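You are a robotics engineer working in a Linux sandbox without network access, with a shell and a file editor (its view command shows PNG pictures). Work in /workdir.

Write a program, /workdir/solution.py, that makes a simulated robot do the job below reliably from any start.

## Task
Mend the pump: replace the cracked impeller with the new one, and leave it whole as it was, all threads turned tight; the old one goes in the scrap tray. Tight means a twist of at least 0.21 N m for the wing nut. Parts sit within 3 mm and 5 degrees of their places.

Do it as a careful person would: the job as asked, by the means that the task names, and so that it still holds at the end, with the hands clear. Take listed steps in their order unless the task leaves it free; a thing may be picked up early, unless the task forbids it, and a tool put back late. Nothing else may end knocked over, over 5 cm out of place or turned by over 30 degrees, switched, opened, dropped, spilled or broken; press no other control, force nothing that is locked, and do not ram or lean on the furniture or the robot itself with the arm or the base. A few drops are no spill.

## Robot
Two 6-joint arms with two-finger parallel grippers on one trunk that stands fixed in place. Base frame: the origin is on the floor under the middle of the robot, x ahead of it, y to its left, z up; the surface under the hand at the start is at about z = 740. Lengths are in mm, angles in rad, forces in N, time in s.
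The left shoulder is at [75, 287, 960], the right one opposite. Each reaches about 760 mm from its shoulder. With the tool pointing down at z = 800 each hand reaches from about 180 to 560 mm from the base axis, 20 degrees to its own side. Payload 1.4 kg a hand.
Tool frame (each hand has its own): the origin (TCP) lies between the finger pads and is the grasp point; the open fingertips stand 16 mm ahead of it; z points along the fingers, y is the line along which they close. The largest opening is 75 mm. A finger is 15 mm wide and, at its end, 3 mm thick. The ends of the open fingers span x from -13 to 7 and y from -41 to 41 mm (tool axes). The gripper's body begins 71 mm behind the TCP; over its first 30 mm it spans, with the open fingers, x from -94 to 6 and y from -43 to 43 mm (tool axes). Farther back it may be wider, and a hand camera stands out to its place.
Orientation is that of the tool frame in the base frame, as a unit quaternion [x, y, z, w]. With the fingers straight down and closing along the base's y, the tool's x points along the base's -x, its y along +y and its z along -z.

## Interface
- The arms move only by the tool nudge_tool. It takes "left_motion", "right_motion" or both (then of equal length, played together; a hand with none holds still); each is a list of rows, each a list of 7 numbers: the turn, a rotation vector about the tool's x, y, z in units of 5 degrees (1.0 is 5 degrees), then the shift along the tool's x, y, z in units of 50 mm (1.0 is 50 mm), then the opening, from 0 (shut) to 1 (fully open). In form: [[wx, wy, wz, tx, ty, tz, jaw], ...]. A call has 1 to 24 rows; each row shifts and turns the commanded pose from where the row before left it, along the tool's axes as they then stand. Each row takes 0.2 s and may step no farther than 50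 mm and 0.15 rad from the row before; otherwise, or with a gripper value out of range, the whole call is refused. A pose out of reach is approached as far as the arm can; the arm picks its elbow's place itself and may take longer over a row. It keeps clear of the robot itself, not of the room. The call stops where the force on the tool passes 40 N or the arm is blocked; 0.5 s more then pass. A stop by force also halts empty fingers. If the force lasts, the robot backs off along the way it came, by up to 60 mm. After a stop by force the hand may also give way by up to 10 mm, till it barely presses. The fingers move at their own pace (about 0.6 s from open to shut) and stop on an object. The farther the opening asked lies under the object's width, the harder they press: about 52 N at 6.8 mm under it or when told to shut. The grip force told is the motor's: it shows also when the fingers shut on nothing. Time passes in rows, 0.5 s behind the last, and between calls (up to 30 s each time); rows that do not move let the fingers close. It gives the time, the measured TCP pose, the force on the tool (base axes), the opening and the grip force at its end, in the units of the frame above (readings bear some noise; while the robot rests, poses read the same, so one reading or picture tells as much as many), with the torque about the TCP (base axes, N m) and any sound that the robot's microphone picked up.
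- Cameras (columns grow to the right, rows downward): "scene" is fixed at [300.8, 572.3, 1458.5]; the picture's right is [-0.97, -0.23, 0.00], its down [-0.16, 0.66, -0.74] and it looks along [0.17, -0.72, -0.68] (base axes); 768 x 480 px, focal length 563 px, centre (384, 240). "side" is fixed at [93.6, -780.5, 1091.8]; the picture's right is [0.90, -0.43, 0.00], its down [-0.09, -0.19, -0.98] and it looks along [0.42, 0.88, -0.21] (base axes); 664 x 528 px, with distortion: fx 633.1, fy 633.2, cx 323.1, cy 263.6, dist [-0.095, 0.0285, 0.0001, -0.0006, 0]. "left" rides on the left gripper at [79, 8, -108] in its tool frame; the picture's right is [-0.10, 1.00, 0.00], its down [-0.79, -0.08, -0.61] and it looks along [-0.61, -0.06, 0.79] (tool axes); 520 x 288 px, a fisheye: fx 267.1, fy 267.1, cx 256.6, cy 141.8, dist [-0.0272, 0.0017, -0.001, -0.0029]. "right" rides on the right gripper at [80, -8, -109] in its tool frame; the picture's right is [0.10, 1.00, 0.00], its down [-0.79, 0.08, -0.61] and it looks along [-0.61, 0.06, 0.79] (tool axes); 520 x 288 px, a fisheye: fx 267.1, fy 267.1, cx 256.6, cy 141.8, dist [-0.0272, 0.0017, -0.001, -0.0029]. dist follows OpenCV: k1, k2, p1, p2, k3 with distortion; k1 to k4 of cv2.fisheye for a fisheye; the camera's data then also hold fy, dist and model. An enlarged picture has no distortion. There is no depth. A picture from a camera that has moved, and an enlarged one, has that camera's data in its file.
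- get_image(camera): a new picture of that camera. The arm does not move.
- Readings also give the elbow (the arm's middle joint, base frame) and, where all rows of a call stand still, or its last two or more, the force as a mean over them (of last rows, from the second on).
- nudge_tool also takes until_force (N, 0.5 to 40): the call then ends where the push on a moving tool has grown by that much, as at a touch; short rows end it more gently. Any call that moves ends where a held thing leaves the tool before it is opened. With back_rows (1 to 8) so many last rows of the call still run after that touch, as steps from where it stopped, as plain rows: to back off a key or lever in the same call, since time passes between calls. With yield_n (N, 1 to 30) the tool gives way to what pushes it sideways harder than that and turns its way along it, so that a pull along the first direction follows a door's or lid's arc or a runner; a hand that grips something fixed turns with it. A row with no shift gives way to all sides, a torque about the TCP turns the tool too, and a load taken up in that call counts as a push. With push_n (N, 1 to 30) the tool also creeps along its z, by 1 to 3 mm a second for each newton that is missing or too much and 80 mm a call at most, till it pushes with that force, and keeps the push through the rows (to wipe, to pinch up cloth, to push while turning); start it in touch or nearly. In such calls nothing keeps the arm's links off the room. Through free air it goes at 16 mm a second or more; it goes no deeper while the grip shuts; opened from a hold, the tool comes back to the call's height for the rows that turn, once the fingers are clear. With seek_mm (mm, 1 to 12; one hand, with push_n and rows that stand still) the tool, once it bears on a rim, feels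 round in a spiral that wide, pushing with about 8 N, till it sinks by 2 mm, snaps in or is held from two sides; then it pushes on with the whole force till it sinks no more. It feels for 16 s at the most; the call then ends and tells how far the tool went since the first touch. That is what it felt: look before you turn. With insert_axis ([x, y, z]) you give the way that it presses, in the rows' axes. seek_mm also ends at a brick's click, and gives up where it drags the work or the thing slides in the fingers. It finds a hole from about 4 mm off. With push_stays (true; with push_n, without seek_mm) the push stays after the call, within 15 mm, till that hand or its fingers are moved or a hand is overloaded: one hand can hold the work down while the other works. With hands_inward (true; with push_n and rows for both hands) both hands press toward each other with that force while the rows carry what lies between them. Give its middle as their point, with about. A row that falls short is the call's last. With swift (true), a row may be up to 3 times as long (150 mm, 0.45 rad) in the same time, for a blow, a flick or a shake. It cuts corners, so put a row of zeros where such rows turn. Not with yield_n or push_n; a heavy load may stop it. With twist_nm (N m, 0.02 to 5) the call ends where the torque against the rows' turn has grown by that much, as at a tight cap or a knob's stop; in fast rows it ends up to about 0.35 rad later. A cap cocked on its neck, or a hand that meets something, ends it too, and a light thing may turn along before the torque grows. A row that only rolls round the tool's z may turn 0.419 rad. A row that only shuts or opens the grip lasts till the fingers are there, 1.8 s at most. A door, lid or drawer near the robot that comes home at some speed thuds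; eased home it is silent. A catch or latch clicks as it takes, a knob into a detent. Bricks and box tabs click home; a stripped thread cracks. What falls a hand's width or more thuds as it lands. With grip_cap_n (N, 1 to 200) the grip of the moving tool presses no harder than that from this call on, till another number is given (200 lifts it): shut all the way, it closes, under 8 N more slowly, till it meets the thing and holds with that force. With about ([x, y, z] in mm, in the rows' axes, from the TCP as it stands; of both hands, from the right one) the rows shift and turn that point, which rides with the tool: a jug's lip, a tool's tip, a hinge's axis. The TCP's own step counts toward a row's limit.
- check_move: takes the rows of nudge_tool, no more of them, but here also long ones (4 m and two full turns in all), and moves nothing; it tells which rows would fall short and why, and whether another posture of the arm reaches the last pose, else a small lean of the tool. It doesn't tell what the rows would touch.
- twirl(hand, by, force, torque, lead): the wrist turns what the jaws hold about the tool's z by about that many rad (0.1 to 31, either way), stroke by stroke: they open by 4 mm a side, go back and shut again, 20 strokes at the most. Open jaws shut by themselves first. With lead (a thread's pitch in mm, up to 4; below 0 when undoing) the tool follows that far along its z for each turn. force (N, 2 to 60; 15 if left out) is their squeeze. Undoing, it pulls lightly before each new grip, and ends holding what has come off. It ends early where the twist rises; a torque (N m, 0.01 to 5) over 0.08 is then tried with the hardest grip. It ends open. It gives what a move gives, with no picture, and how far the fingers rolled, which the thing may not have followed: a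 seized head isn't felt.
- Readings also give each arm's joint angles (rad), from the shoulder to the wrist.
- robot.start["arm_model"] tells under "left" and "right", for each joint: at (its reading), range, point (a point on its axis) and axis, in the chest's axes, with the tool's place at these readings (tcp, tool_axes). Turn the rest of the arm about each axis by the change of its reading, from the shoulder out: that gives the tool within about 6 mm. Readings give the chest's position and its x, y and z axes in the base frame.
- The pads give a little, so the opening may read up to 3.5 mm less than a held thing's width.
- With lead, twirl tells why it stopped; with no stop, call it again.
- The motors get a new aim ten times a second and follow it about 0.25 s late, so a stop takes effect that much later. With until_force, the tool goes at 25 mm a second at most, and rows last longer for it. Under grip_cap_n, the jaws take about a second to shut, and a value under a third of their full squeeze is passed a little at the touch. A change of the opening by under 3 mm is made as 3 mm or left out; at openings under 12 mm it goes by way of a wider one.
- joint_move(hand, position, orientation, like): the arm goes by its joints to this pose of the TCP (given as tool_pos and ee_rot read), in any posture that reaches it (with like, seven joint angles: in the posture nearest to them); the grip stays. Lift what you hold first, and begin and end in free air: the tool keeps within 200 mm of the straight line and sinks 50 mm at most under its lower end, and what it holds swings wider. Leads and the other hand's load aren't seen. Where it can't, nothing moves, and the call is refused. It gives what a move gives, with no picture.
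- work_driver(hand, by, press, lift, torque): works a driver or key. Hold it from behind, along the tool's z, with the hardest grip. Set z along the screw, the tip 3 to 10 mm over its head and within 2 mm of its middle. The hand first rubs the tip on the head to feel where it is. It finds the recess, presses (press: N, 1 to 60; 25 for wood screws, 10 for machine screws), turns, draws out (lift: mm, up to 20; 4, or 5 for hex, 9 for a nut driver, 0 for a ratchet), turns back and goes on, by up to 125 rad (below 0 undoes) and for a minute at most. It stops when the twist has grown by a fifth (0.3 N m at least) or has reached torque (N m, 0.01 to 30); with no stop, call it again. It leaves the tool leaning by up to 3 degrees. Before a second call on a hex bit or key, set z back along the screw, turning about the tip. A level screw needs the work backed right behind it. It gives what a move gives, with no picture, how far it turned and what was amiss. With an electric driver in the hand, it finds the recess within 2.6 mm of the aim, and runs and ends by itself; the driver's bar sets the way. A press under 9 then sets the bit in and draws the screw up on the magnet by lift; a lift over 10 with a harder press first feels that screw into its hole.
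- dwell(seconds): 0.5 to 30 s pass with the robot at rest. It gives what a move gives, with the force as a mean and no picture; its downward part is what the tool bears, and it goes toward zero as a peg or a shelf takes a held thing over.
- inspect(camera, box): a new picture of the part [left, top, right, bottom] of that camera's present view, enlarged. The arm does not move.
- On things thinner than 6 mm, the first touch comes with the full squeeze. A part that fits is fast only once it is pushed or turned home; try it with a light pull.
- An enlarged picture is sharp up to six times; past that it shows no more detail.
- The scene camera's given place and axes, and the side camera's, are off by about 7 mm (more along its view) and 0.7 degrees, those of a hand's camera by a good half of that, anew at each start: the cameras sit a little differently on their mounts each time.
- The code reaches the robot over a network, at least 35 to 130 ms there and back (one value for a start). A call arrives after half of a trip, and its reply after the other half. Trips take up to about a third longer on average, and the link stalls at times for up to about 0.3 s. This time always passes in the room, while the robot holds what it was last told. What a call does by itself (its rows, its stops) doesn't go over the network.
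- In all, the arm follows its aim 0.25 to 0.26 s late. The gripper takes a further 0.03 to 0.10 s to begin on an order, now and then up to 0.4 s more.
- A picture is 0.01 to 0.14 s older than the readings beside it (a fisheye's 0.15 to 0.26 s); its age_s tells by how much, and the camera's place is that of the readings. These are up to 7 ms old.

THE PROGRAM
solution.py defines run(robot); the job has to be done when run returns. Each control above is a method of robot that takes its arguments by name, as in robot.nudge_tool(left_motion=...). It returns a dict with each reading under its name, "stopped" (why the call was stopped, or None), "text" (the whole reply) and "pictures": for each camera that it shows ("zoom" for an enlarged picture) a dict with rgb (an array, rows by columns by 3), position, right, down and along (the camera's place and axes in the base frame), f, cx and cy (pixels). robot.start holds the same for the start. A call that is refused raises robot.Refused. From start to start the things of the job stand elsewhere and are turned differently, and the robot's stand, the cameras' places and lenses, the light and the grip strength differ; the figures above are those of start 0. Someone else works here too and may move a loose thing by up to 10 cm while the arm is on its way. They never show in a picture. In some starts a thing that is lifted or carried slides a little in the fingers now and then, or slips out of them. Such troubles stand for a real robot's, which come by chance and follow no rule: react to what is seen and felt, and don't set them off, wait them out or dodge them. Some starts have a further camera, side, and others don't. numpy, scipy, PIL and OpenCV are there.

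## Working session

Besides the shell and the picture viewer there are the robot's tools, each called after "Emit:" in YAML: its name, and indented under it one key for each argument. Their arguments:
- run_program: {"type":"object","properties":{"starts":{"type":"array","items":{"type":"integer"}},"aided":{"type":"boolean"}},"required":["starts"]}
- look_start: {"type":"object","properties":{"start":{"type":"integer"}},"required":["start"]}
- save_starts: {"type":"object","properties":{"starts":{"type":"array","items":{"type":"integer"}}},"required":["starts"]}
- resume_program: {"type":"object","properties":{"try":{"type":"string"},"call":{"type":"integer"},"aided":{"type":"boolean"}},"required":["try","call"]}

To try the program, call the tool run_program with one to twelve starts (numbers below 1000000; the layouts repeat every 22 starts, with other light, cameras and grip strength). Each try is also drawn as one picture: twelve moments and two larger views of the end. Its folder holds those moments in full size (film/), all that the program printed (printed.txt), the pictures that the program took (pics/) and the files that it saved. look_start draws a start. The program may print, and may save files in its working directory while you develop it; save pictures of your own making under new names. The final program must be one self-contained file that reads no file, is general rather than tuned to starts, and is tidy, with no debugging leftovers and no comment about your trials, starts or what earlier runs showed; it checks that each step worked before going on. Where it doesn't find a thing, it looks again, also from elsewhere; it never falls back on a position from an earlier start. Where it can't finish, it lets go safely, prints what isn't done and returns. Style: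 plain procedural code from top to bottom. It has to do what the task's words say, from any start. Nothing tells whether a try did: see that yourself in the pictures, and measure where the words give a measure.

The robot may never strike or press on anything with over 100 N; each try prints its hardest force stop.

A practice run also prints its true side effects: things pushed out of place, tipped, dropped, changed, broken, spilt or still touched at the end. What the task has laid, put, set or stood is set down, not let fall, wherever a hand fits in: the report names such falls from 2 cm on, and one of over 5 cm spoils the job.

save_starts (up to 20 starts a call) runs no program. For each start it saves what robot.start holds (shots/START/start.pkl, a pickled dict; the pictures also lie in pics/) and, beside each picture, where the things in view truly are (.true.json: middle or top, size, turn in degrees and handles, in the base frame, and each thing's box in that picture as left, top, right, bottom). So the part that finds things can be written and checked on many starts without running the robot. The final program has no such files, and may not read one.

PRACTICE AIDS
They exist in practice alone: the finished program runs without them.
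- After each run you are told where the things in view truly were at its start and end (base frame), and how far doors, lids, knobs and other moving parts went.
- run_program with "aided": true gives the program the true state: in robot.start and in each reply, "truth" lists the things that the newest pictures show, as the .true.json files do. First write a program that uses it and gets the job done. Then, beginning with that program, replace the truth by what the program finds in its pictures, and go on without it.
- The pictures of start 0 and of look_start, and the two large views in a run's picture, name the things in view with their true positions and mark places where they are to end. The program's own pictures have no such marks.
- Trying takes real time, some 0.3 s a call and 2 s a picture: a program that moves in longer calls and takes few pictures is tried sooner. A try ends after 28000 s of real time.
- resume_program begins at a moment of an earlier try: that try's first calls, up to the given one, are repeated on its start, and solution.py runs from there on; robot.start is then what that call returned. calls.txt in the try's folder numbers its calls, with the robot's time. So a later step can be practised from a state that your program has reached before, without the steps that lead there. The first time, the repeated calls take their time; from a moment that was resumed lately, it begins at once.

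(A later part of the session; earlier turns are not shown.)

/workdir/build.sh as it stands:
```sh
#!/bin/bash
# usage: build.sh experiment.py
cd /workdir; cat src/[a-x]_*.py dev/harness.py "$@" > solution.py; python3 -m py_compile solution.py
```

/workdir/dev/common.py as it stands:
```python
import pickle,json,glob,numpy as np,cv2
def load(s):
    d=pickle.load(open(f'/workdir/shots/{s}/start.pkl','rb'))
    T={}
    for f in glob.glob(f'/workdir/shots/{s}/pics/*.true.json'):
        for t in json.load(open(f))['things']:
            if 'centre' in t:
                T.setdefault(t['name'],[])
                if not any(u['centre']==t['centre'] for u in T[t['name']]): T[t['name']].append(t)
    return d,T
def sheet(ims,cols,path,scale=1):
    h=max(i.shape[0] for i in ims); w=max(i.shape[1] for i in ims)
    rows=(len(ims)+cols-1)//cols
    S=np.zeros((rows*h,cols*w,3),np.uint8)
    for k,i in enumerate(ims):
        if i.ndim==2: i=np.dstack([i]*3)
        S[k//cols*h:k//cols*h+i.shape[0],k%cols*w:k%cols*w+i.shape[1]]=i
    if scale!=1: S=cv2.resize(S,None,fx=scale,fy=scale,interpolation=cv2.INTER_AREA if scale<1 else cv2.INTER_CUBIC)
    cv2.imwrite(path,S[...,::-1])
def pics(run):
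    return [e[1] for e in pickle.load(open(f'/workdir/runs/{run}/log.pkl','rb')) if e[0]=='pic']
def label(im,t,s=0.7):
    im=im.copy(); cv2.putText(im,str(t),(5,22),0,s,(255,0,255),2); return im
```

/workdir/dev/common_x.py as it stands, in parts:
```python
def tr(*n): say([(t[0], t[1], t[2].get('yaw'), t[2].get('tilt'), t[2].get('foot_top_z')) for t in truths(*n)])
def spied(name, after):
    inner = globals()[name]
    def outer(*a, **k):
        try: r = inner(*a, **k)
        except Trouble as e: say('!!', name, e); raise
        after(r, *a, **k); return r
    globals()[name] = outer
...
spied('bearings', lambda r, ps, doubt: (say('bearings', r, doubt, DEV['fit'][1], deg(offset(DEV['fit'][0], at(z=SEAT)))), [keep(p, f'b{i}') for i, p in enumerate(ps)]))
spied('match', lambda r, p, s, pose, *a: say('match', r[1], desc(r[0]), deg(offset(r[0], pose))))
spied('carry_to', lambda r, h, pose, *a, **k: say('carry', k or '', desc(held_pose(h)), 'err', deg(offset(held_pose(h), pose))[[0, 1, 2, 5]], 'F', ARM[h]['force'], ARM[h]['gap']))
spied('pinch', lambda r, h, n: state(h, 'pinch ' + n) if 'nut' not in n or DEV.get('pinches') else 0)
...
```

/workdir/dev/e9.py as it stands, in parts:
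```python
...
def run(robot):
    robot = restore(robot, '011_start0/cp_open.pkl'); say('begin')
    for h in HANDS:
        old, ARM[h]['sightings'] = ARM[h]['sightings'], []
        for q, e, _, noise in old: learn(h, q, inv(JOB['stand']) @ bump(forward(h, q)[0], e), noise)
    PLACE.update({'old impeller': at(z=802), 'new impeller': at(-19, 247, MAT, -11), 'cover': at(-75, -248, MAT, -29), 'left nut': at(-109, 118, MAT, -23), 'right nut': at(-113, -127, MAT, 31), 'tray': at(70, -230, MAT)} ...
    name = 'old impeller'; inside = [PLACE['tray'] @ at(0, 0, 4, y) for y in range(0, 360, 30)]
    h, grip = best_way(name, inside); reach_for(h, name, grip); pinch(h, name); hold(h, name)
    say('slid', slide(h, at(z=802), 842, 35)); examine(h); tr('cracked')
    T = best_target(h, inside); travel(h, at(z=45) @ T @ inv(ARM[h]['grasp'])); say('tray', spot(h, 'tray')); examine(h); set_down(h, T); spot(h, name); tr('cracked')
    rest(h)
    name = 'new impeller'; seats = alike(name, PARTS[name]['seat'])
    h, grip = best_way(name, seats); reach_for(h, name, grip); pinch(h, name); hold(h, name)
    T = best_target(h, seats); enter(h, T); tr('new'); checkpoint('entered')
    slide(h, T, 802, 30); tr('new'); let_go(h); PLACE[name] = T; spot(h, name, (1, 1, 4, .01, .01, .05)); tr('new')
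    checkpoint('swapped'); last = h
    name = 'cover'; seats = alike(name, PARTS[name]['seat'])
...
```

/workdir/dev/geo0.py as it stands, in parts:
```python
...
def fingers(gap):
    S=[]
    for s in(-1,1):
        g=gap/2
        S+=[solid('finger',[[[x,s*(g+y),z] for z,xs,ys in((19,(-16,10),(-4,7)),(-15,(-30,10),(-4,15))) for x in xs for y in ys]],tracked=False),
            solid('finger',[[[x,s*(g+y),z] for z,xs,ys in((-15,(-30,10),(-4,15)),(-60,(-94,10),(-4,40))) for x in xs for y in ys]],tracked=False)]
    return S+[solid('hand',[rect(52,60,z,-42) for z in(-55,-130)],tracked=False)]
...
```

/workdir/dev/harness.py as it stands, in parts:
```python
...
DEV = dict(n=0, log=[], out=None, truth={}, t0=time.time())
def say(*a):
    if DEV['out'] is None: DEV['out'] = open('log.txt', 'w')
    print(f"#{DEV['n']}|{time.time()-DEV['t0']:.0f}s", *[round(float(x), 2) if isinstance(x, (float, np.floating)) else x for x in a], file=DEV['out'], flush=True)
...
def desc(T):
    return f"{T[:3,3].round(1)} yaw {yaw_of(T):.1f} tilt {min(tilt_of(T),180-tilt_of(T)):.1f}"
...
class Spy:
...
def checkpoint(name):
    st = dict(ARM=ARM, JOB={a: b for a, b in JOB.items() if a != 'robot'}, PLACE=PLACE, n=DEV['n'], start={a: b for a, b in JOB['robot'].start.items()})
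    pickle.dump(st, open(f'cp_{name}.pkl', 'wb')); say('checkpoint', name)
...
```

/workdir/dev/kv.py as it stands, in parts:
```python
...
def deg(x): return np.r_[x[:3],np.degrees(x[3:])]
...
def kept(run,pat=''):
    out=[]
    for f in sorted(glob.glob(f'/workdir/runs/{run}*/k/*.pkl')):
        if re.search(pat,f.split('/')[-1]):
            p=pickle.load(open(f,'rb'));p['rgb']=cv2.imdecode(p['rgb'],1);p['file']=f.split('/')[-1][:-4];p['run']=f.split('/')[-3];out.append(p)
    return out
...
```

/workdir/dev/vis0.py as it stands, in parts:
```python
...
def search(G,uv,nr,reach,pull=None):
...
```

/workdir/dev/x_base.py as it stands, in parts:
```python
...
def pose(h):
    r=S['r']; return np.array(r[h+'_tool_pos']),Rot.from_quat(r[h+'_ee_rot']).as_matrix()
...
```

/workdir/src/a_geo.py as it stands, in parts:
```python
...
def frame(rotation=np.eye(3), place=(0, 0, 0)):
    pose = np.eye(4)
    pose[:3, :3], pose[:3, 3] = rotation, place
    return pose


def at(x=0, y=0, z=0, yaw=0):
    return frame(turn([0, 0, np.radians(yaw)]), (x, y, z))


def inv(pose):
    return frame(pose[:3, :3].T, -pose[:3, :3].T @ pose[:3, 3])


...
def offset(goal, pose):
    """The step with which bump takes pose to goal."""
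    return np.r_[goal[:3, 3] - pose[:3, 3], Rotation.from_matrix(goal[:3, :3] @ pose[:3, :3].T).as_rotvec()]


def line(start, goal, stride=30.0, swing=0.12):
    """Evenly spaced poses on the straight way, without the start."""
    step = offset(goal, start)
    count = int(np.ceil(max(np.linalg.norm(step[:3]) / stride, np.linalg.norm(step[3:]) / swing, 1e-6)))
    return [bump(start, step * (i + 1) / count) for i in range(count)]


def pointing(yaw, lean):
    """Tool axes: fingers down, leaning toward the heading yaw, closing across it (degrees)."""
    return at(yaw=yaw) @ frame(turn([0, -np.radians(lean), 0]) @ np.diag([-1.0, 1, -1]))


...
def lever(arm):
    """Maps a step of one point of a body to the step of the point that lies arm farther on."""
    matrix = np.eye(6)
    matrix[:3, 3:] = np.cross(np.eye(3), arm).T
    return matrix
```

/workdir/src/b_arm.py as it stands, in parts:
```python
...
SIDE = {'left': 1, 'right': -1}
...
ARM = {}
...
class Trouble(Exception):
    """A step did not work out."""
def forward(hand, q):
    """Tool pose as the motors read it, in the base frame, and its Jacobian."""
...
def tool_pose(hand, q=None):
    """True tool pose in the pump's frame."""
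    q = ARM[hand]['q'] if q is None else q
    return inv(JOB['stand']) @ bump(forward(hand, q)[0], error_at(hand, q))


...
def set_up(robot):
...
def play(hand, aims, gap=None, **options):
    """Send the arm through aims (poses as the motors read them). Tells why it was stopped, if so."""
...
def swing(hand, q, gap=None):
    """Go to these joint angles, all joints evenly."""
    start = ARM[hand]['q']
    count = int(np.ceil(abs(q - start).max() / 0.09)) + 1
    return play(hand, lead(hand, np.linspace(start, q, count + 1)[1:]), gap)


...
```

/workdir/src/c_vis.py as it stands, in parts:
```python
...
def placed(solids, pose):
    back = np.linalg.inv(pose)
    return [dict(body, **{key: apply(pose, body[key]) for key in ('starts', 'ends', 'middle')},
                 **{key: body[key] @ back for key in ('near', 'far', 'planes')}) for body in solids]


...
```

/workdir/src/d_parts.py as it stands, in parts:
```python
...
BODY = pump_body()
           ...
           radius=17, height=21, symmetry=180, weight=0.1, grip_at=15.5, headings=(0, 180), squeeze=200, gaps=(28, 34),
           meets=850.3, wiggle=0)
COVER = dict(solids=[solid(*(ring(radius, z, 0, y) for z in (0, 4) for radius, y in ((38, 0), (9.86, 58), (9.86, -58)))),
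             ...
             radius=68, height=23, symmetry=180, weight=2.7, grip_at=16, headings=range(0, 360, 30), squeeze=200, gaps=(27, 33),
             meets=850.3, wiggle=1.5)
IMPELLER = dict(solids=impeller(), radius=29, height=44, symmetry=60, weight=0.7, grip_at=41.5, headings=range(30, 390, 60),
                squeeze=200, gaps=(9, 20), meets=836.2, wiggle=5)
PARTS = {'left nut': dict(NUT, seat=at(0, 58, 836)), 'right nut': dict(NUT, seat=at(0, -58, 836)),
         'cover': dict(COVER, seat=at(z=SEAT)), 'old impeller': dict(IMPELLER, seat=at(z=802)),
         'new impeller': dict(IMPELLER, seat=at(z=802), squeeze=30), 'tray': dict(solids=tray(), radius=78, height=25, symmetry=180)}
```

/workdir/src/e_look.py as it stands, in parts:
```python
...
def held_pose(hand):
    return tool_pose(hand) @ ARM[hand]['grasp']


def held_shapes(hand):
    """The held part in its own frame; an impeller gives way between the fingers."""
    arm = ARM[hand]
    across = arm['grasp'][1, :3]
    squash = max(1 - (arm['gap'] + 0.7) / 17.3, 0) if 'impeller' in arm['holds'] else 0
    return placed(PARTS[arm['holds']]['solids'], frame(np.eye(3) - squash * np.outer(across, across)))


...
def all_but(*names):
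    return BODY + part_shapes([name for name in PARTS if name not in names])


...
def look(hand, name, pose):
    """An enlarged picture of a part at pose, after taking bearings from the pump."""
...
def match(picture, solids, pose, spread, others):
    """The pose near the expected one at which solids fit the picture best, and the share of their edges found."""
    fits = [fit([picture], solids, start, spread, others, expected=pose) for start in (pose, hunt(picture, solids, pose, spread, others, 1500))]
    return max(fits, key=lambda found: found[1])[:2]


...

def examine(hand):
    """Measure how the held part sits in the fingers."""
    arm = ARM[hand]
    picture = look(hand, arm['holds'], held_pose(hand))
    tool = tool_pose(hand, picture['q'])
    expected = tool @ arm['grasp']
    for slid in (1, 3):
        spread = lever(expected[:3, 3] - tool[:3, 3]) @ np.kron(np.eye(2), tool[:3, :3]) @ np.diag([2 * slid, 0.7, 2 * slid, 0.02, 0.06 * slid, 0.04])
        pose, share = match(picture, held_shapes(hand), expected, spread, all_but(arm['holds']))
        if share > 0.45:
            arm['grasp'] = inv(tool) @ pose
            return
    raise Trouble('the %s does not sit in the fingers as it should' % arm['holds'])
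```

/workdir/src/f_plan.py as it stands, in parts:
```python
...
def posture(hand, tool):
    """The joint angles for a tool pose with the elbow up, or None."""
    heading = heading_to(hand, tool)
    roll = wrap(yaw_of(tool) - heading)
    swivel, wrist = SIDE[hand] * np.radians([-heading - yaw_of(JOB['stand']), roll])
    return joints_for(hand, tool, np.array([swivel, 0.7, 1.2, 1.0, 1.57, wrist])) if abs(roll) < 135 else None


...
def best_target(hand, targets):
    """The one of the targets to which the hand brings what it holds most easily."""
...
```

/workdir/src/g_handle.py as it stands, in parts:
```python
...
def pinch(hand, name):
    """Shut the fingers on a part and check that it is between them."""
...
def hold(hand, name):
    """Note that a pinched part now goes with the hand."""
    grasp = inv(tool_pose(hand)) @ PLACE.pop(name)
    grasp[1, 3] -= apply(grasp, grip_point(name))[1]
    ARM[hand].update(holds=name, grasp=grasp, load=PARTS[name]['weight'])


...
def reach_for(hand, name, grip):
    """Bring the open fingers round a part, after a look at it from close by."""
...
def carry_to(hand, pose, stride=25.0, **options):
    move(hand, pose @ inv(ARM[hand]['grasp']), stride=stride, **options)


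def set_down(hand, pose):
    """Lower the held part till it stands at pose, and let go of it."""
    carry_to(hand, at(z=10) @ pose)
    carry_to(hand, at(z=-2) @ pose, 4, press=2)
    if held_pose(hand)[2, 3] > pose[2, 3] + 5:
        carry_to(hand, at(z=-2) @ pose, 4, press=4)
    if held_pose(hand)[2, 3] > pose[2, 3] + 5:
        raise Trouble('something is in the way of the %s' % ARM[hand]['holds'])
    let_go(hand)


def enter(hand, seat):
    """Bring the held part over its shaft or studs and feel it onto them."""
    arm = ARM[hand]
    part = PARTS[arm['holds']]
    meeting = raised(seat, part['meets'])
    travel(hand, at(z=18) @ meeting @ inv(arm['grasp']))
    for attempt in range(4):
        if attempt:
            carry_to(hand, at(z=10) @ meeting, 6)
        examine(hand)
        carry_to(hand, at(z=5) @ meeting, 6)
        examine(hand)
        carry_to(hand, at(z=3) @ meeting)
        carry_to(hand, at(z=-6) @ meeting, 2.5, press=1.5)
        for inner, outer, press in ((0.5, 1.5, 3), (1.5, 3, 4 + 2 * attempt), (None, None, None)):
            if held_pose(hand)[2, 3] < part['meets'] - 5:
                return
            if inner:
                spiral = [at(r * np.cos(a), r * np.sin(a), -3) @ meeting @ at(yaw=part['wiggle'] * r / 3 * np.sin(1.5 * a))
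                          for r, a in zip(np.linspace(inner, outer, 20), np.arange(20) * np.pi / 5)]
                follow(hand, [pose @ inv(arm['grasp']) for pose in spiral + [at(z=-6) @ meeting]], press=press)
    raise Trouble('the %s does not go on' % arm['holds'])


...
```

View /workdir/v/a.png

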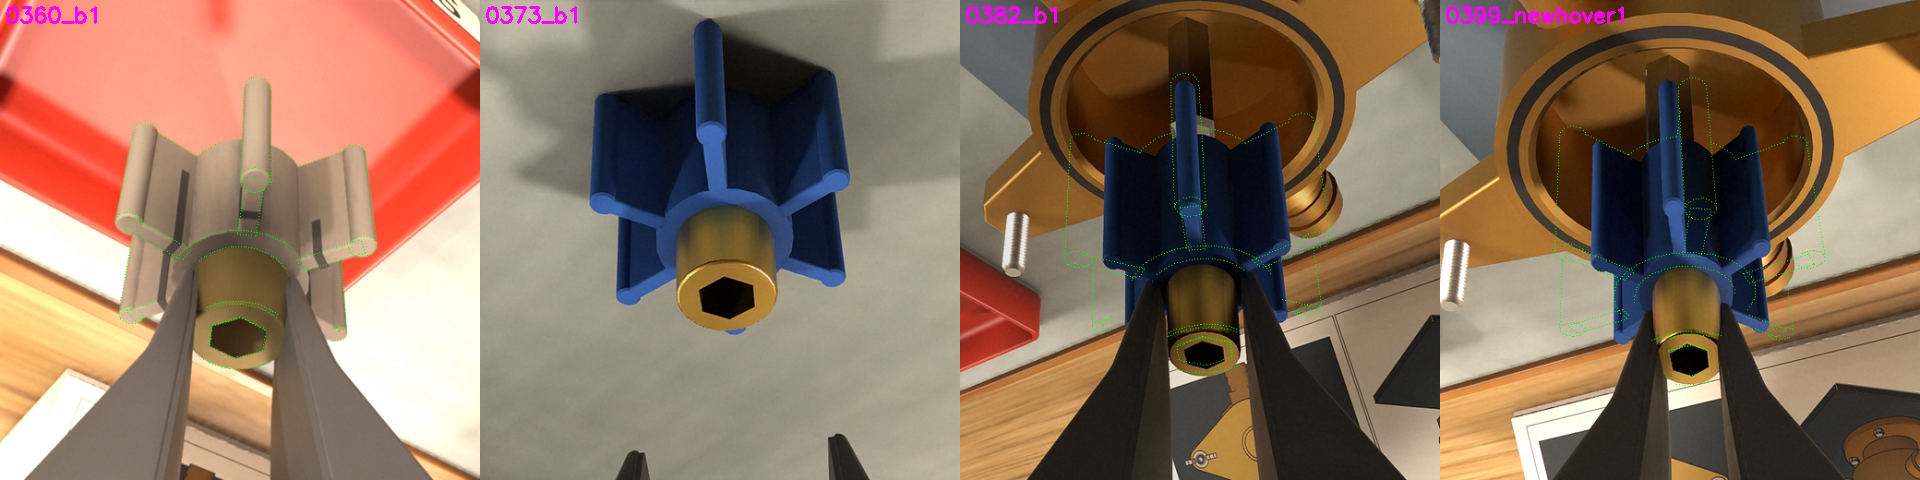

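```bash
cd /workdir/dev && cat > t10.py <<'E'
from kv import *
import time
for p in kept('014','0382_b1')+kept('012','0399_newhover1|0390_newup1'):
    tool=p['pose']@inv(p['mount']);E=tool@p['grasp']
    if '012' in p['run']: E=E@at(yaw=11)
    across=(inv(tool)@E)[1,:3]
    spread = lever(E[:3, 3] - tool[:3, 3]) @ np.kron(np.eye(2), tool[:3, :3]) @ np.diag([2, 0.7, 2, 0.02, 0.06, 0.04])
    out=[];t=time.time()
    for s in np.arange(0.15,.42,.025):
        S=placed(PARTS['new impeller']['solids'],frame(np.eye(3)-s*np.outer(across,across)))
        P,sh=match(p,S,E,spread,BODY);out.append((round(s,3),round(sh,2),deg(offset(P,E))))
    print(p['file'],[(float(a),float(b)) for a,b,c in out],max(out,key=lambda o:o[1]),time.time()-t)
E
python3 t10.py
```

```text
0382_b1 [(0.15, 0.21), (0.175, 0.29), (0.2, 0.32), (0.225, 0.41), (0.25, 0.5), (0.275, 0.71), (0.3, 0.53), (0.325, 0.46), (0.35, 0.33), (0.375, 0.31), (0.4, 0.26)] (np.float64(0.275), np.float64(0.71), array([ 1.46, -1.16, -0.28,  0.19,  0.35, -0.24])) 1.7272295951843262
0390_newup1 [(0.15, 0.2), (0.175, 0.2), (0.2, 0.19), (0.225, 0.25), (0.25, 0.26), (0.275, 0.34), (0.3, 0.45), (0.325, 0.74), (0.35, 0.65), (0.375, 0.49), (0.4, 0.36)] (np.float64(0.325), np.float64(0.74), array([ 2.02, -0.62, -0.7 ,  0.39,  0.84,  0.18])) 1.8440301418304443
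0399_newhover1 [(0.15, 0.22), (0.175, 0.22), (0.2, 0.23), (0.225, 0.24), (0.25, 0.31), (0.275, 0.37), (0.3, 0.45), (0.325, 0.67), (0.35, 0.48), (0.375, 0.39), (0.4, 0.36)] (np.float64(0.325), np.float64(0.67), array([ 1.22, -0.26, -0.7 , -0.06, -0.23, -0.33])) 1.8514719009399414
```

```bash
cd /workdir && cat > dev/sub.py <<'E'
def sub(path, a, b):
    path='/workdir/'+path
    s=open(path).read(); assert s.count(a)==1,(path,a,s.count(a)); open(path,'w').write(s.replace(a,b))
def subdef(path, name, text):
    import re
    path='/workdir/'+path
    s=open(path).read(); m=re.search(r'^def '+name+r'\(.*?(?=^\S|\Z)',s,re.S|re.M); assert m,(path,name)
    tail=s[m.end():]; open(path,'w').write(s[:m.start()]+text.strip('\n')+('\n\n\n' if tail else '\n')+tail if text else s[:m.start()]+tail)
E
cd dev && python3 - <<'E'
from sub import *
subdef('src/e_look.py','held_shapes','''
def held_shapes(hand):
    """The held part in its own frame, as far as the fingers squash it."""
    arm = ARM[hand]
    across = arm['grasp'][1, :3]
    return placed(PARTS[arm['holds']]['solids'], frame(np.eye(3) - arm['squash'] * np.outer(across, across)))
''')
subdef('src/e_look.py','examine','''
def examine(hand):
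    """Measure how the held part sits in the fingers."""
    arm = ARM[hand]
    name = arm['holds']
    picture = look(hand, name, held_pose(hand))
    tool, others = tool_pose(hand, picture['q']), all_but(name)
    expected = tool @ arm['grasp']
    axes = lever(expected[:3, 3] - tool[:3, 3]) @ np.kron(np.eye(2), tool[:3, :3])
    for slid in (1, 3):
        spread, found = axes @ np.diag([2 * slid, 0.7, 2 * slid, 0.02, 0.06 * slid, 0.04]), []
        for arm['squash'] in (arm['squash'], *PARTS[name]['squashes']):
            found.append((*match(picture, held_shapes(hand), expected, spread, others), arm['squash']))
            if found[0][1] > 0.6:
                break
        pose, share, arm['squash'] = max(found, key=lambda fitted: fitted[1])
        if share > 0.45:
            arm['grasp'] = inv(tool) @ pose
            return
    raise Trouble('the %s does not sit in the fingers as it should' % name)
''')
sub('src/d_parts.py',"meets=850.3, wiggle=0)","squashes=(), meets=850.3, wiggle=0)")
sub('src/d_parts.py',"meets=850.3, wiggle=1.5)","squashes=(), meets=850.3, wiggle=1.5)")
sub('src/d_parts.py',"meets=836.2, wiggle=5)","squashes=np.arange(0, 0.41, 0.02), meets=836.2, wiggle=5)")
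sub('src/g_handle.py',"grasp=grasp, load","grasp=grasp, squash=0.0, load")
sub('src/g_handle.py',"""    carry_to(hand, at(z=-2) @ pose, 4, press=2)
    if held_pose(hand)[2, 3] > pose[2, 3] + 5:
        carry_to(hand, at(z=-2) @ pose, 4, press=4)
""","""    carry_to(hand, at(z=-6) @ pose, 4)
    if held_pose(hand)[2, 3] > pose[2, 3] + 5:
        carry_to(hand, at(z=-2) @ pose, 4, press=3)
""")
sub('src/g_handle.py',"        carry_to(hand, at(z=-6) @ meeting, 2.5, press=1.5)\n","        carry_to(hand, at(z=-7) @ meeting, 2.5)\n")
s=open('common_x.py').read()
s=s.replace("spied('match', lambda r, p, s, pose, *a: say('match', r[1], desc(r[0]), deg(offset(r[0], pose))))","""def _match(r, p, s, pose, *a): DEV.setdefault('m', []).append((r[1], desc(r[0]), deg(offset(r[0], pose))))
def _best(*a): m = DEV.pop('m', None) or [(0,)]; say(*a, len(m), *max(m, key=lambda x: x[0]))
spied('match', _match); spied('spot', lambda r, h, n, *a: _best('spot', n, r)); spied('examine', lambda r, h: _best('examine', ARM[h]['squash'], ARM[h]['gap']))""").replace("say('carry', k or ''","say('carry', k.get('press', '')")
open('common_x.py','w').write(s)
sub('dev/e9.py',"reach_for(h, name, grip); pinch(h, name); hold(h, name)\n    T = best_target(h, seats); enter(h, T); tr('new')","reach_for(h, name, grip); pinch(h, name); hold(h, name); checkpoint('picked')\n    T = best_target(h, seats); enter(h, T); tr('new')")
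E
cd .. && ./build.sh dev/common_x.py dev/e9.py
```

```text
(no output)
```

Emit:
resume_program:
  try: "011_start0"
  call: 335
  aided: true

```text
start 0: the program crashed; ended at 627 s after 83 calls; force stops 0; side effects: seapump impeller is still touched; picture: runs/015_start0/film.png
truly, at the start (base frame, mm): new impeller middle [436.0, 197.0, 774.0], turned -101.0 degrees; pump cover middle [455.0, -50.0, 843.0], turned -90.0 degrees; wing nut middle [455.0, 8.0, 846.0], turned -90.0 degrees; wing nut middle [455.0, -108.0, 846.0], turned -90.0 degrees; scrap tray top [525.0, -280.0, 756.0], turned -90.0 degrees; pump body middle [455.0, -50.0, 801.0], turned -90.0 degrees; pump work board middle [455.0, -50.0, 750.0], turned -90.0 degrees; scrap tray middle [525.0, -280.0, 764.0], turned -90.0 degrees
truly, at the end (base frame, mm): new impeller middle [452.0, -47.0, 858.0], turned -91.0 degrees; pump cover middle [380.0, -298.0, 763.0], turned -119.0 degrees; wing nut middle [346.0, 68.0, 762.0], turned -113.0 degrees; wing nut middle [342.0, -177.0, 762.0], turned 121.0 degrees; cracked impeller middle [524.0, -277.0, 778.0], turned -90.0 degrees; scrap tray top [525.0, -280.0, 756.0], turned -90.0 degrees; pump body middle [455.0, -50.0, 801.0], turned -90.0 degrees; pump work board middle [455.0, -50.0, 750.0], turned -90.0 degrees; scrap tray middle [525.0, -280.0, 764.0], turned -90.0 degrees; pump leaflet middle [779.0, -47.0, 873.0], turned -90.0 degrees; lamp work board middle [450.0, -50.0, 516.0], turned -90.0 degrees
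Traceback (most recent call last):
  File "solution.py", line 1000, in run
    T = best_target(h, seats); enter(h, T); tr('new'); checkpoint('entered')
                               ~~~~~^^^^^^
  File "solution.py", line 970, in outer
    try: r = inner(*a, **k)
             ~~~~~^^^^^^^^^
  File "solution.py", line 903, in enter
    raise Trouble('the %s does not go on' % arm['holds'])
<run_path>.Trouble: the new impeller does not go on
```

```bash
cd /workdir && cut -c1-170 runs/015_start0/log.txt | tail -n +25 | grep -v 'bearings True 2.5 0.[5-9]'
```

```text
#361|74s carry  [  69.7 -227.5  756.6] yaw 0.1 tilt 0.4 err [-0.25  2.48  6.61  0.06] F [ 0.4 -0.4  3.1] 16.8
#364|81s let go [  67.6 -225.6  840.8] yaw 30.1 tilt 13.6 F [4.4 0.4 0. ] T [-0.02  0.03  0.01] gap 32.0 0.1
#366|83s spot old impeller True 1 0.72 [  68.7 -229.8  756.2] yaw -0.1 tilt 0.2 [-0.78 -2.81 -0.51  0.02 -0.37 -0.13]
#366|83s [('cracked impeller', [524.0, -277.0, 778.0], -90.0, 0, [756.0, 800.0])]
#368|87s travel right [-129.7 -266.6  930.3] yaw 0.2 tilt 9.9 F [-1.2  0.  -0.6] T [-0.02 -0.04  0.02] gap 32.0 0.0
#368|88s way new impeller left [-4.1  2.4 47. ] yaw -30.0 tilt 25.0
#370|92s travel left [-25.3 250.4 847.6] yaw -41.2 tilt 24.8 F [-0.3 -0.2  0.2] T [0.   0.03 0.  ] gap 32.4 0.1
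#372|95s spot new impeller True 1 0.79 [-18.9 247.4 749.9] yaw -10.9 tilt 0.2 [ 0.08  0.42 -2.06  0.09 -0.18  0.14]
#377|104s pinch new impeller [-23.5 250.5 796.5] yaw -41.1 tilt 25.2 F [-0.8 -0.5 -0.6] T [ 0.   -0.05  0.02] gap 18.7 24.7
#377|104s checkpoint picked
#379|114s travel left [ -7.9   4.1 894.8] yaw -30.5 tilt 24.2 F [ 3.3 -3.1 -1.5] T [-0.03  0.04 -0.03] gap 16.4 27.0
#381|120s examine 0.28 16.4 22 0.77 [ -1.1   2.3 845.7] yaw -0.3 tilt 1.7 [ 1.6  -0.98  0.4   0.29  0.32 -0.45]
#382|127s carry  [ -3.1   2.9 835.1] yaw -0.0 tilt 1.0 err [-3.1   2.93 -6.05 -0.01] F [ 1.7 -1.4  0.3] 16.4
#384|130s examine 0.28 16.4 1 0.77 [ -3.3   3.  835.1] yaw -0.2 tilt 0.2 [ 0.45 -0.29  0.12 -0.62 -0.98 -0.04]
#385|133s carry  [ -0.9   0.5 840.4] yaw 0.0 tilt 0.2 err [-0.93  0.5   1.18  0.01] F [0.6 0.4 0.5] 16.4
#386|137s carry  [ -2.    2.  834.4] yaw 0.0 tilt 0.4 err [-1.97  1.97  5.21  0.03] F [-0.5  1.4  1.4] 16.4
#389|171s carry  [ -1.6   1.7 844.2] yaw 0.0 tilt 0.4 err [-1.56  1.69 -2.01  0.01] F [ 4.9 -4.3 -0.5] 16.4
#391|174s examine 0.28 16.4 1 0.75 [ -2.8   1.7 843.9] yaw 0.0 tilt 0.8 [-0.02 -0.09 -0.17  0.07  0.29 -0.11]
#392|176s carry  [ -3.5   2.5 835.2] yaw 0.1 tilt 1.0 err [-3.49  2.49 -6.05  0.1 ] F [ 0.3 -0.6 -1.4] 16.4
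#394|179s examine 0.28 16.4 1 0.77 [ -3.5   3.4 835.5] yaw 0.0 tilt 0.8 [-0.09  0.12  0.16 -0.06 -0.07  0.05]
#395|181s carry  [ -1.1   0.3 836.8] yaw 0.1 tilt 0.3 err [-1.1   0.34 -2.43  0.07] F [ 3.1 -2.7  0.3] 16.4
#396|186s carry  [ -1.8   0.8 834.4] yaw -0.1 tilt 0.2 err [-1.76  0.81  5.21 -0.15] F [ 3.6 -3.   3.8] 16.4
#399|220s carry  [ -1.9   0.5 843.1] yaw -0.3 tilt 0.5 err [-1.89  0.54 -3.08 -0.29] F [ 2.2 -2.3 -0.7] 16.4
#401|223s examine 0.28 16.4 1 0.77 [ -1.4   1.2 843.4] yaw -0.0 tilt 0.6 [ 0.29 -0.36 -0.05 -0.45 -0.37  0.01]
#402|225s carry  [ -1.2   0.6 841.9] yaw -0.2 tilt 0.3 err [-1.16  0.63  0.72 -0.17] F [ 0.6 -0.6 -0.9] 16.4
#404|227s examine 0.28 16.4 1 0.79 [ -1.4   1.  842.4] yaw -0.1 tilt 0.4 [-0.04  0.09  0.1  -0.05  0.01 -0.01]
#405|230s carry  [ -1.    0.4 840.7] yaw -0.1 tilt 0.2 err [-0.99  0.38  1.47 -0.13] F [ 0.  -1.3 -1.3] 16.4
#406|235s carry  [ -3.2   2.4 834.1] yaw -0.0 tilt 0.4 err [-3.21  2.44  4.91 -0.02] F [-3.3  4.1  0.7] 16.4
#409|270s carry  [ -1.5   1.5 844.8] yaw -0.1 tilt 0.4 err [-1.53  1.45 -1.42 -0.13] F [-1.5  1.4 -1.6] 16.0
#411|272s examine 0.28 16.0 1 0.75 [ -2.1   1.3 845. ] yaw -0.2 tilt 0.4 [ 0.01 -0.24  0.15 -0.42 -0.13 -0.11]
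#412|275s carry  [ -0.    0.2 843.8] yaw -0.0 tilt 0.5 err [-0.02  0.2   2.63 -0.03] F [-2.4  1.9 -1.1] 16.0
#414|278s examine 0.28 16.0 1 0.76 [ -0.1   0.7 844.3] yaw 0.0 tilt 0.6 [-0.03  0.06  0.09 -0.09  0.02 -0.04]
#415|280s carry  [ -0.9   1.3 837.7] yaw -0.0 tilt 0.2 err [-0.94  1.27 -1.48 -0.01] F [-3.8  2.5 -1.8] 16.0
#416|285s carry  [ -1.7   2.5 834.4] yaw -0.0 tilt 0.2 err [-1.75  2.48  5.23 -0.02] F [-0.5  0.2  2.2] 16.4
#418|316s !! enter the new impeller does not go on
```

```bash
cd /workdir && cat > dev/e10.py <<'E'
def run(robot):
    robot = Spy(robot); set_up(robot); data = []
    for h, r, lean in (('left', 520, 25), ('right', 400, 15), ('right', 480, 15)):
        goal = at(60, SIDE[h] * 300, 0, -SIDE[h] * 15) @ at(r, 0, 930) @ pointing(0, lean)
        q0 = posture(h, goal); swing(h, q0); qa = q0.copy()
        def go(d, n, hold, tag):
            nonlocal qa
            qs = [qa + d * (i + 1) / n for i in range(n)] + [qa + d] * hold; qa = qa + d
            play(h, [forward(h, q)[0] for q in qs]); data.append((h, r, tag, n, qa - q0, ARM[h]['q'] - q0, ARM[h]['force']))
        step = np.array([2, 5, 4, 3, 3, 3]) / 1000
        for s, n in ((1, 7), (-1, 14), (1, 14)):
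            for i in range(n): go(s * step, 1, 1, 'stair')
        for n in (1, 3, 8):
            for s in (-1, -1, 1, 1): go(s * step * 9 * [1, 1, -1, 1, 1, 1], n, 1, 'big')
        for i in range(3): go(0 * step, 1, 3, 'wait')
        swing(h, posture(h, at(250, SIDE[h] * 330, 1000) @ pointing(0, 15)))
    pickle.dump(data, open('data.pkl', 'wb'))
E
./build.sh dev/common_x.py dev/e10.py
```

```text
(no output)
```

Emit:
run_program:
  starts: [0,1,2,3]

```text
start 0: the program ran to its end; ended at 197 s after 156 calls; force stops 0; side effects: none; picture: runs/016_start0/film.png
truly, at the start (base frame, mm): new impeller middle [436.0, 197.0, 774.0], turned -101.0 degrees; pump cover middle [455.0, -50.0, 843.0], turned -90.0 degrees; wing nut middle [455.0, 8.0, 846.0], turned -90.0 degrees; wing nut middle [455.0, -108.0, 846.0], turned -90.0 degrees; scrap tray top [525.0, -280.0, 756.0], turned -90.0 degrees; pump body middle [455.0, -50.0, 801.0], turned -90.0 degrees; pump work board middle [455.0, -50.0, 750.0], turned -90.0 degrees; scrap tray middle [525.0, -280.0, 764.0], turned -90.0 degrees
truly, at the end (base frame, mm): new impeller middle [436.0, 197.0, 774.0], turned -101.0 degrees; pump cover middle [455.0, -50.0, 843.0], turned -90.0 degrees; wing nut middle [455.0, 8.0, 846.0], turned -90.0 degrees; wing nut middle [455.0, -108.0, 846.0], turned -90.0 degrees; scrap tray top [525.0, -280.0, 756.0], turned -90.0 degrees; scrap tray middle [525.0, -280.0, 764.0], turned -90.0 degrees; pump body middle [455.0, -50.0, 801.0], turned -90.0 degrees; pump work board middle [455.0, -50.0, 750.0], turned -90.0 degrees

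start 1: the program ran to its end; ended at 194 s after 156 calls; force stops 0; side effects: none; picture: runs/016_start1/film.png
truly, at the start (base frame, mm): new impeller middle [388.0, 210.0, 774.0], turned -165.0 degrees; pump cover middle [405.0, 50.0, 843.0], turned -90.0 degrees; wing nut middle [405.0, 108.0, 846.0], turned -90.0 degrees; wing nut middle [405.0, -8.0, 846.0], turned -90.0 degrees; scrap tray top [475.0, -180.0, 756.0], turned -90.0 degrees; pump body middle [405.0, 50.0, 801.0], turned -90.0 degrees; pump work board middle [405.0, 50.0, 750.0], turned -90.0 degrees; scrap tray middle [475.0, -180.0, 764.0], turned -90.0 degrees
truly, at the end (base frame, mm): new impeller middle [388.0, 210.0, 774.0], turned -165.0 degrees; pump cover middle [405.0, 50.0, 843.0], turned -90.0 degrees; wing nut middle [405.0, 108.0, 846.0], turned -90.0 degrees; wing nut middle [405.0, -8.0, 846.0], turned -90.0 degrees; scrap tray top [475.0, -180.0, 756.0], turned -90.0 degrees; scrap tray middle [475.0, -180.0, 764.0], turned -90.0 degrees; pump body middle [405.0, 50.0, 801.0], turned -90.0 degrees; pump work board middle [405.0, 50.0, 750.0], turned -90.0 degrees

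start 2: the program ran to its end; ended at 202 s after 156 calls; force stops 0; side effects: none; picture: runs/016_start2/film.png
truly, at the start (base frame, mm): new impeller middle [462.0, 127.0, 774.0], turned -135.0 degrees; pump cover middle [455.0, -100.0, 843.0], turned -90.0 degrees; wing nut middle [455.0, -42.0, 846.0], turned -90.0 degrees; wing nut middle [455.0, -158.0, 846.0], turned -90.0 degrees; scrap tray top [525.0, -330.0, 756.0], turned -90.0 degrees; pump body middle [455.0, -100.0, 801.0], turned -90.0 degrees; pump work board middle [455.0, -100.0, 750.0], turned -90.0 degrees; scrap tray middle [525.0, -330.0, 764.0], turned -90.0 degrees
truly, at the end (base frame, mm): new impeller middle [462.0, 127.0, 774.0], turned -135.0 degrees; pump cover middle [455.0, -100.0, 843.0], turned -90.0 degrees; wing nut middle [455.0, -42.0, 846.0], turned -90.0 degrees; wing nut middle [455.0, -158.0, 846.0], turned -90.0 degrees; scrap tray top [525.0, -330.0, 756.0], turned -90.0 degrees; scrap tray middle [525.0, -330.0, 764.0], turned -90.0 degrees; pump body middle [455.0, -100.0, 801.0], turned -90.0 degrees; pump work board middle [455.0, -100.0, 750.0], turned -90.0 degrees

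start 3: the program ran to its end; ended at 201 s after 156 calls; force stops 0; side effects: none; picture: runs/016_start3/film.png
truly, at the start (base frame, mm): new impeller middle [359.0, 81.0, 774.0], turned 114.0 degrees; pump cover middle [405.0, -100.0, 843.0], turned -90.0 degrees; wing nut middle [405.0, -42.0, 846.0], turned -90.0 degrees; wing nut middle [405.0, -158.0, 846.0], turned -90.0 degrees; scrap tray top [475.0, -330.0, 756.0], turned -90.0 degrees; pump body middle [405.0, -100.0, 801.0], turned -90.0 degrees; scrap tray middle [475.0, -330.0, 764.0], turned -90.0 degrees; pump work board middle [405.0, -100.0, 750.0], turned -90.0 degrees; pump leaflet middle [692.0, -191.0, 873.0], turned -87.0 degrees
truly, at the end (base frame, mm): new impeller middle [359.0, 81.0, 774.0], turned 114.0 degrees; pump cover middle [405.0, -100.0, 843.0], turned -90.0 degrees; wing nut middle [405.0, -42.0, 846.0], turned -90.0 degrees; wing nut middle [405.0, -158.0, 846.0], turned -90.0 degrees; scrap tray top [475.0, -330.0, 756.0], turned -90.0 degrees; scrap tray middle [475.0, -330.0, 764.0], turned -90.0 degrees; pump body middle [405.0, -100.0, 801.0], turned -90.0 degrees; pump work board middle [405.0, -100.0, 750.0], turned -90.0 degrees
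```

```bash
cd /workdir/dev && cat > v3.py <<'E'
import pickle,numpy as np,cv2
from common import sheet
ims=[]
for s in (0,2):
  D=pickle.load(open(f'/workdir/runs/016_start{s}/data.pkl','rb'))
  for r in (520,400):
    d=[x for x in D if x[1]==r]
    A=np.array([x[4] for x in d])*1000;Q=np.array([x[5] for x in d])*1000
    for j in range(6):
        im=np.full((220,310,3),255,np.uint8);k=(5 if j in(1,2) else 8)
        for g in range(-30,31,5): cv2.line(im,(0,110-int(g*k)),(310,110-int(g*k)),(225,225,225) if g else (120,120,120),1)
        for i in range(len(d)):
            da=A[i,j]-(A[i-1,j] if i else 0)
            cv2.circle(im,(5+i*6,int(110-(A[i,j]-Q[i,j])*k)),2,(255,0,0) if da>.1 else (0,0,255) if da<-.1 else (0,150,0),-1)
        cv2.putText(im,f's{s} r{r} j{j}',(5,15),0,.5,(0,0,0),1);ims.append(im)
sheet(ims,6,'/workdir/v/a.png')
E
python3 v3.py
```

```text
(no output)
```

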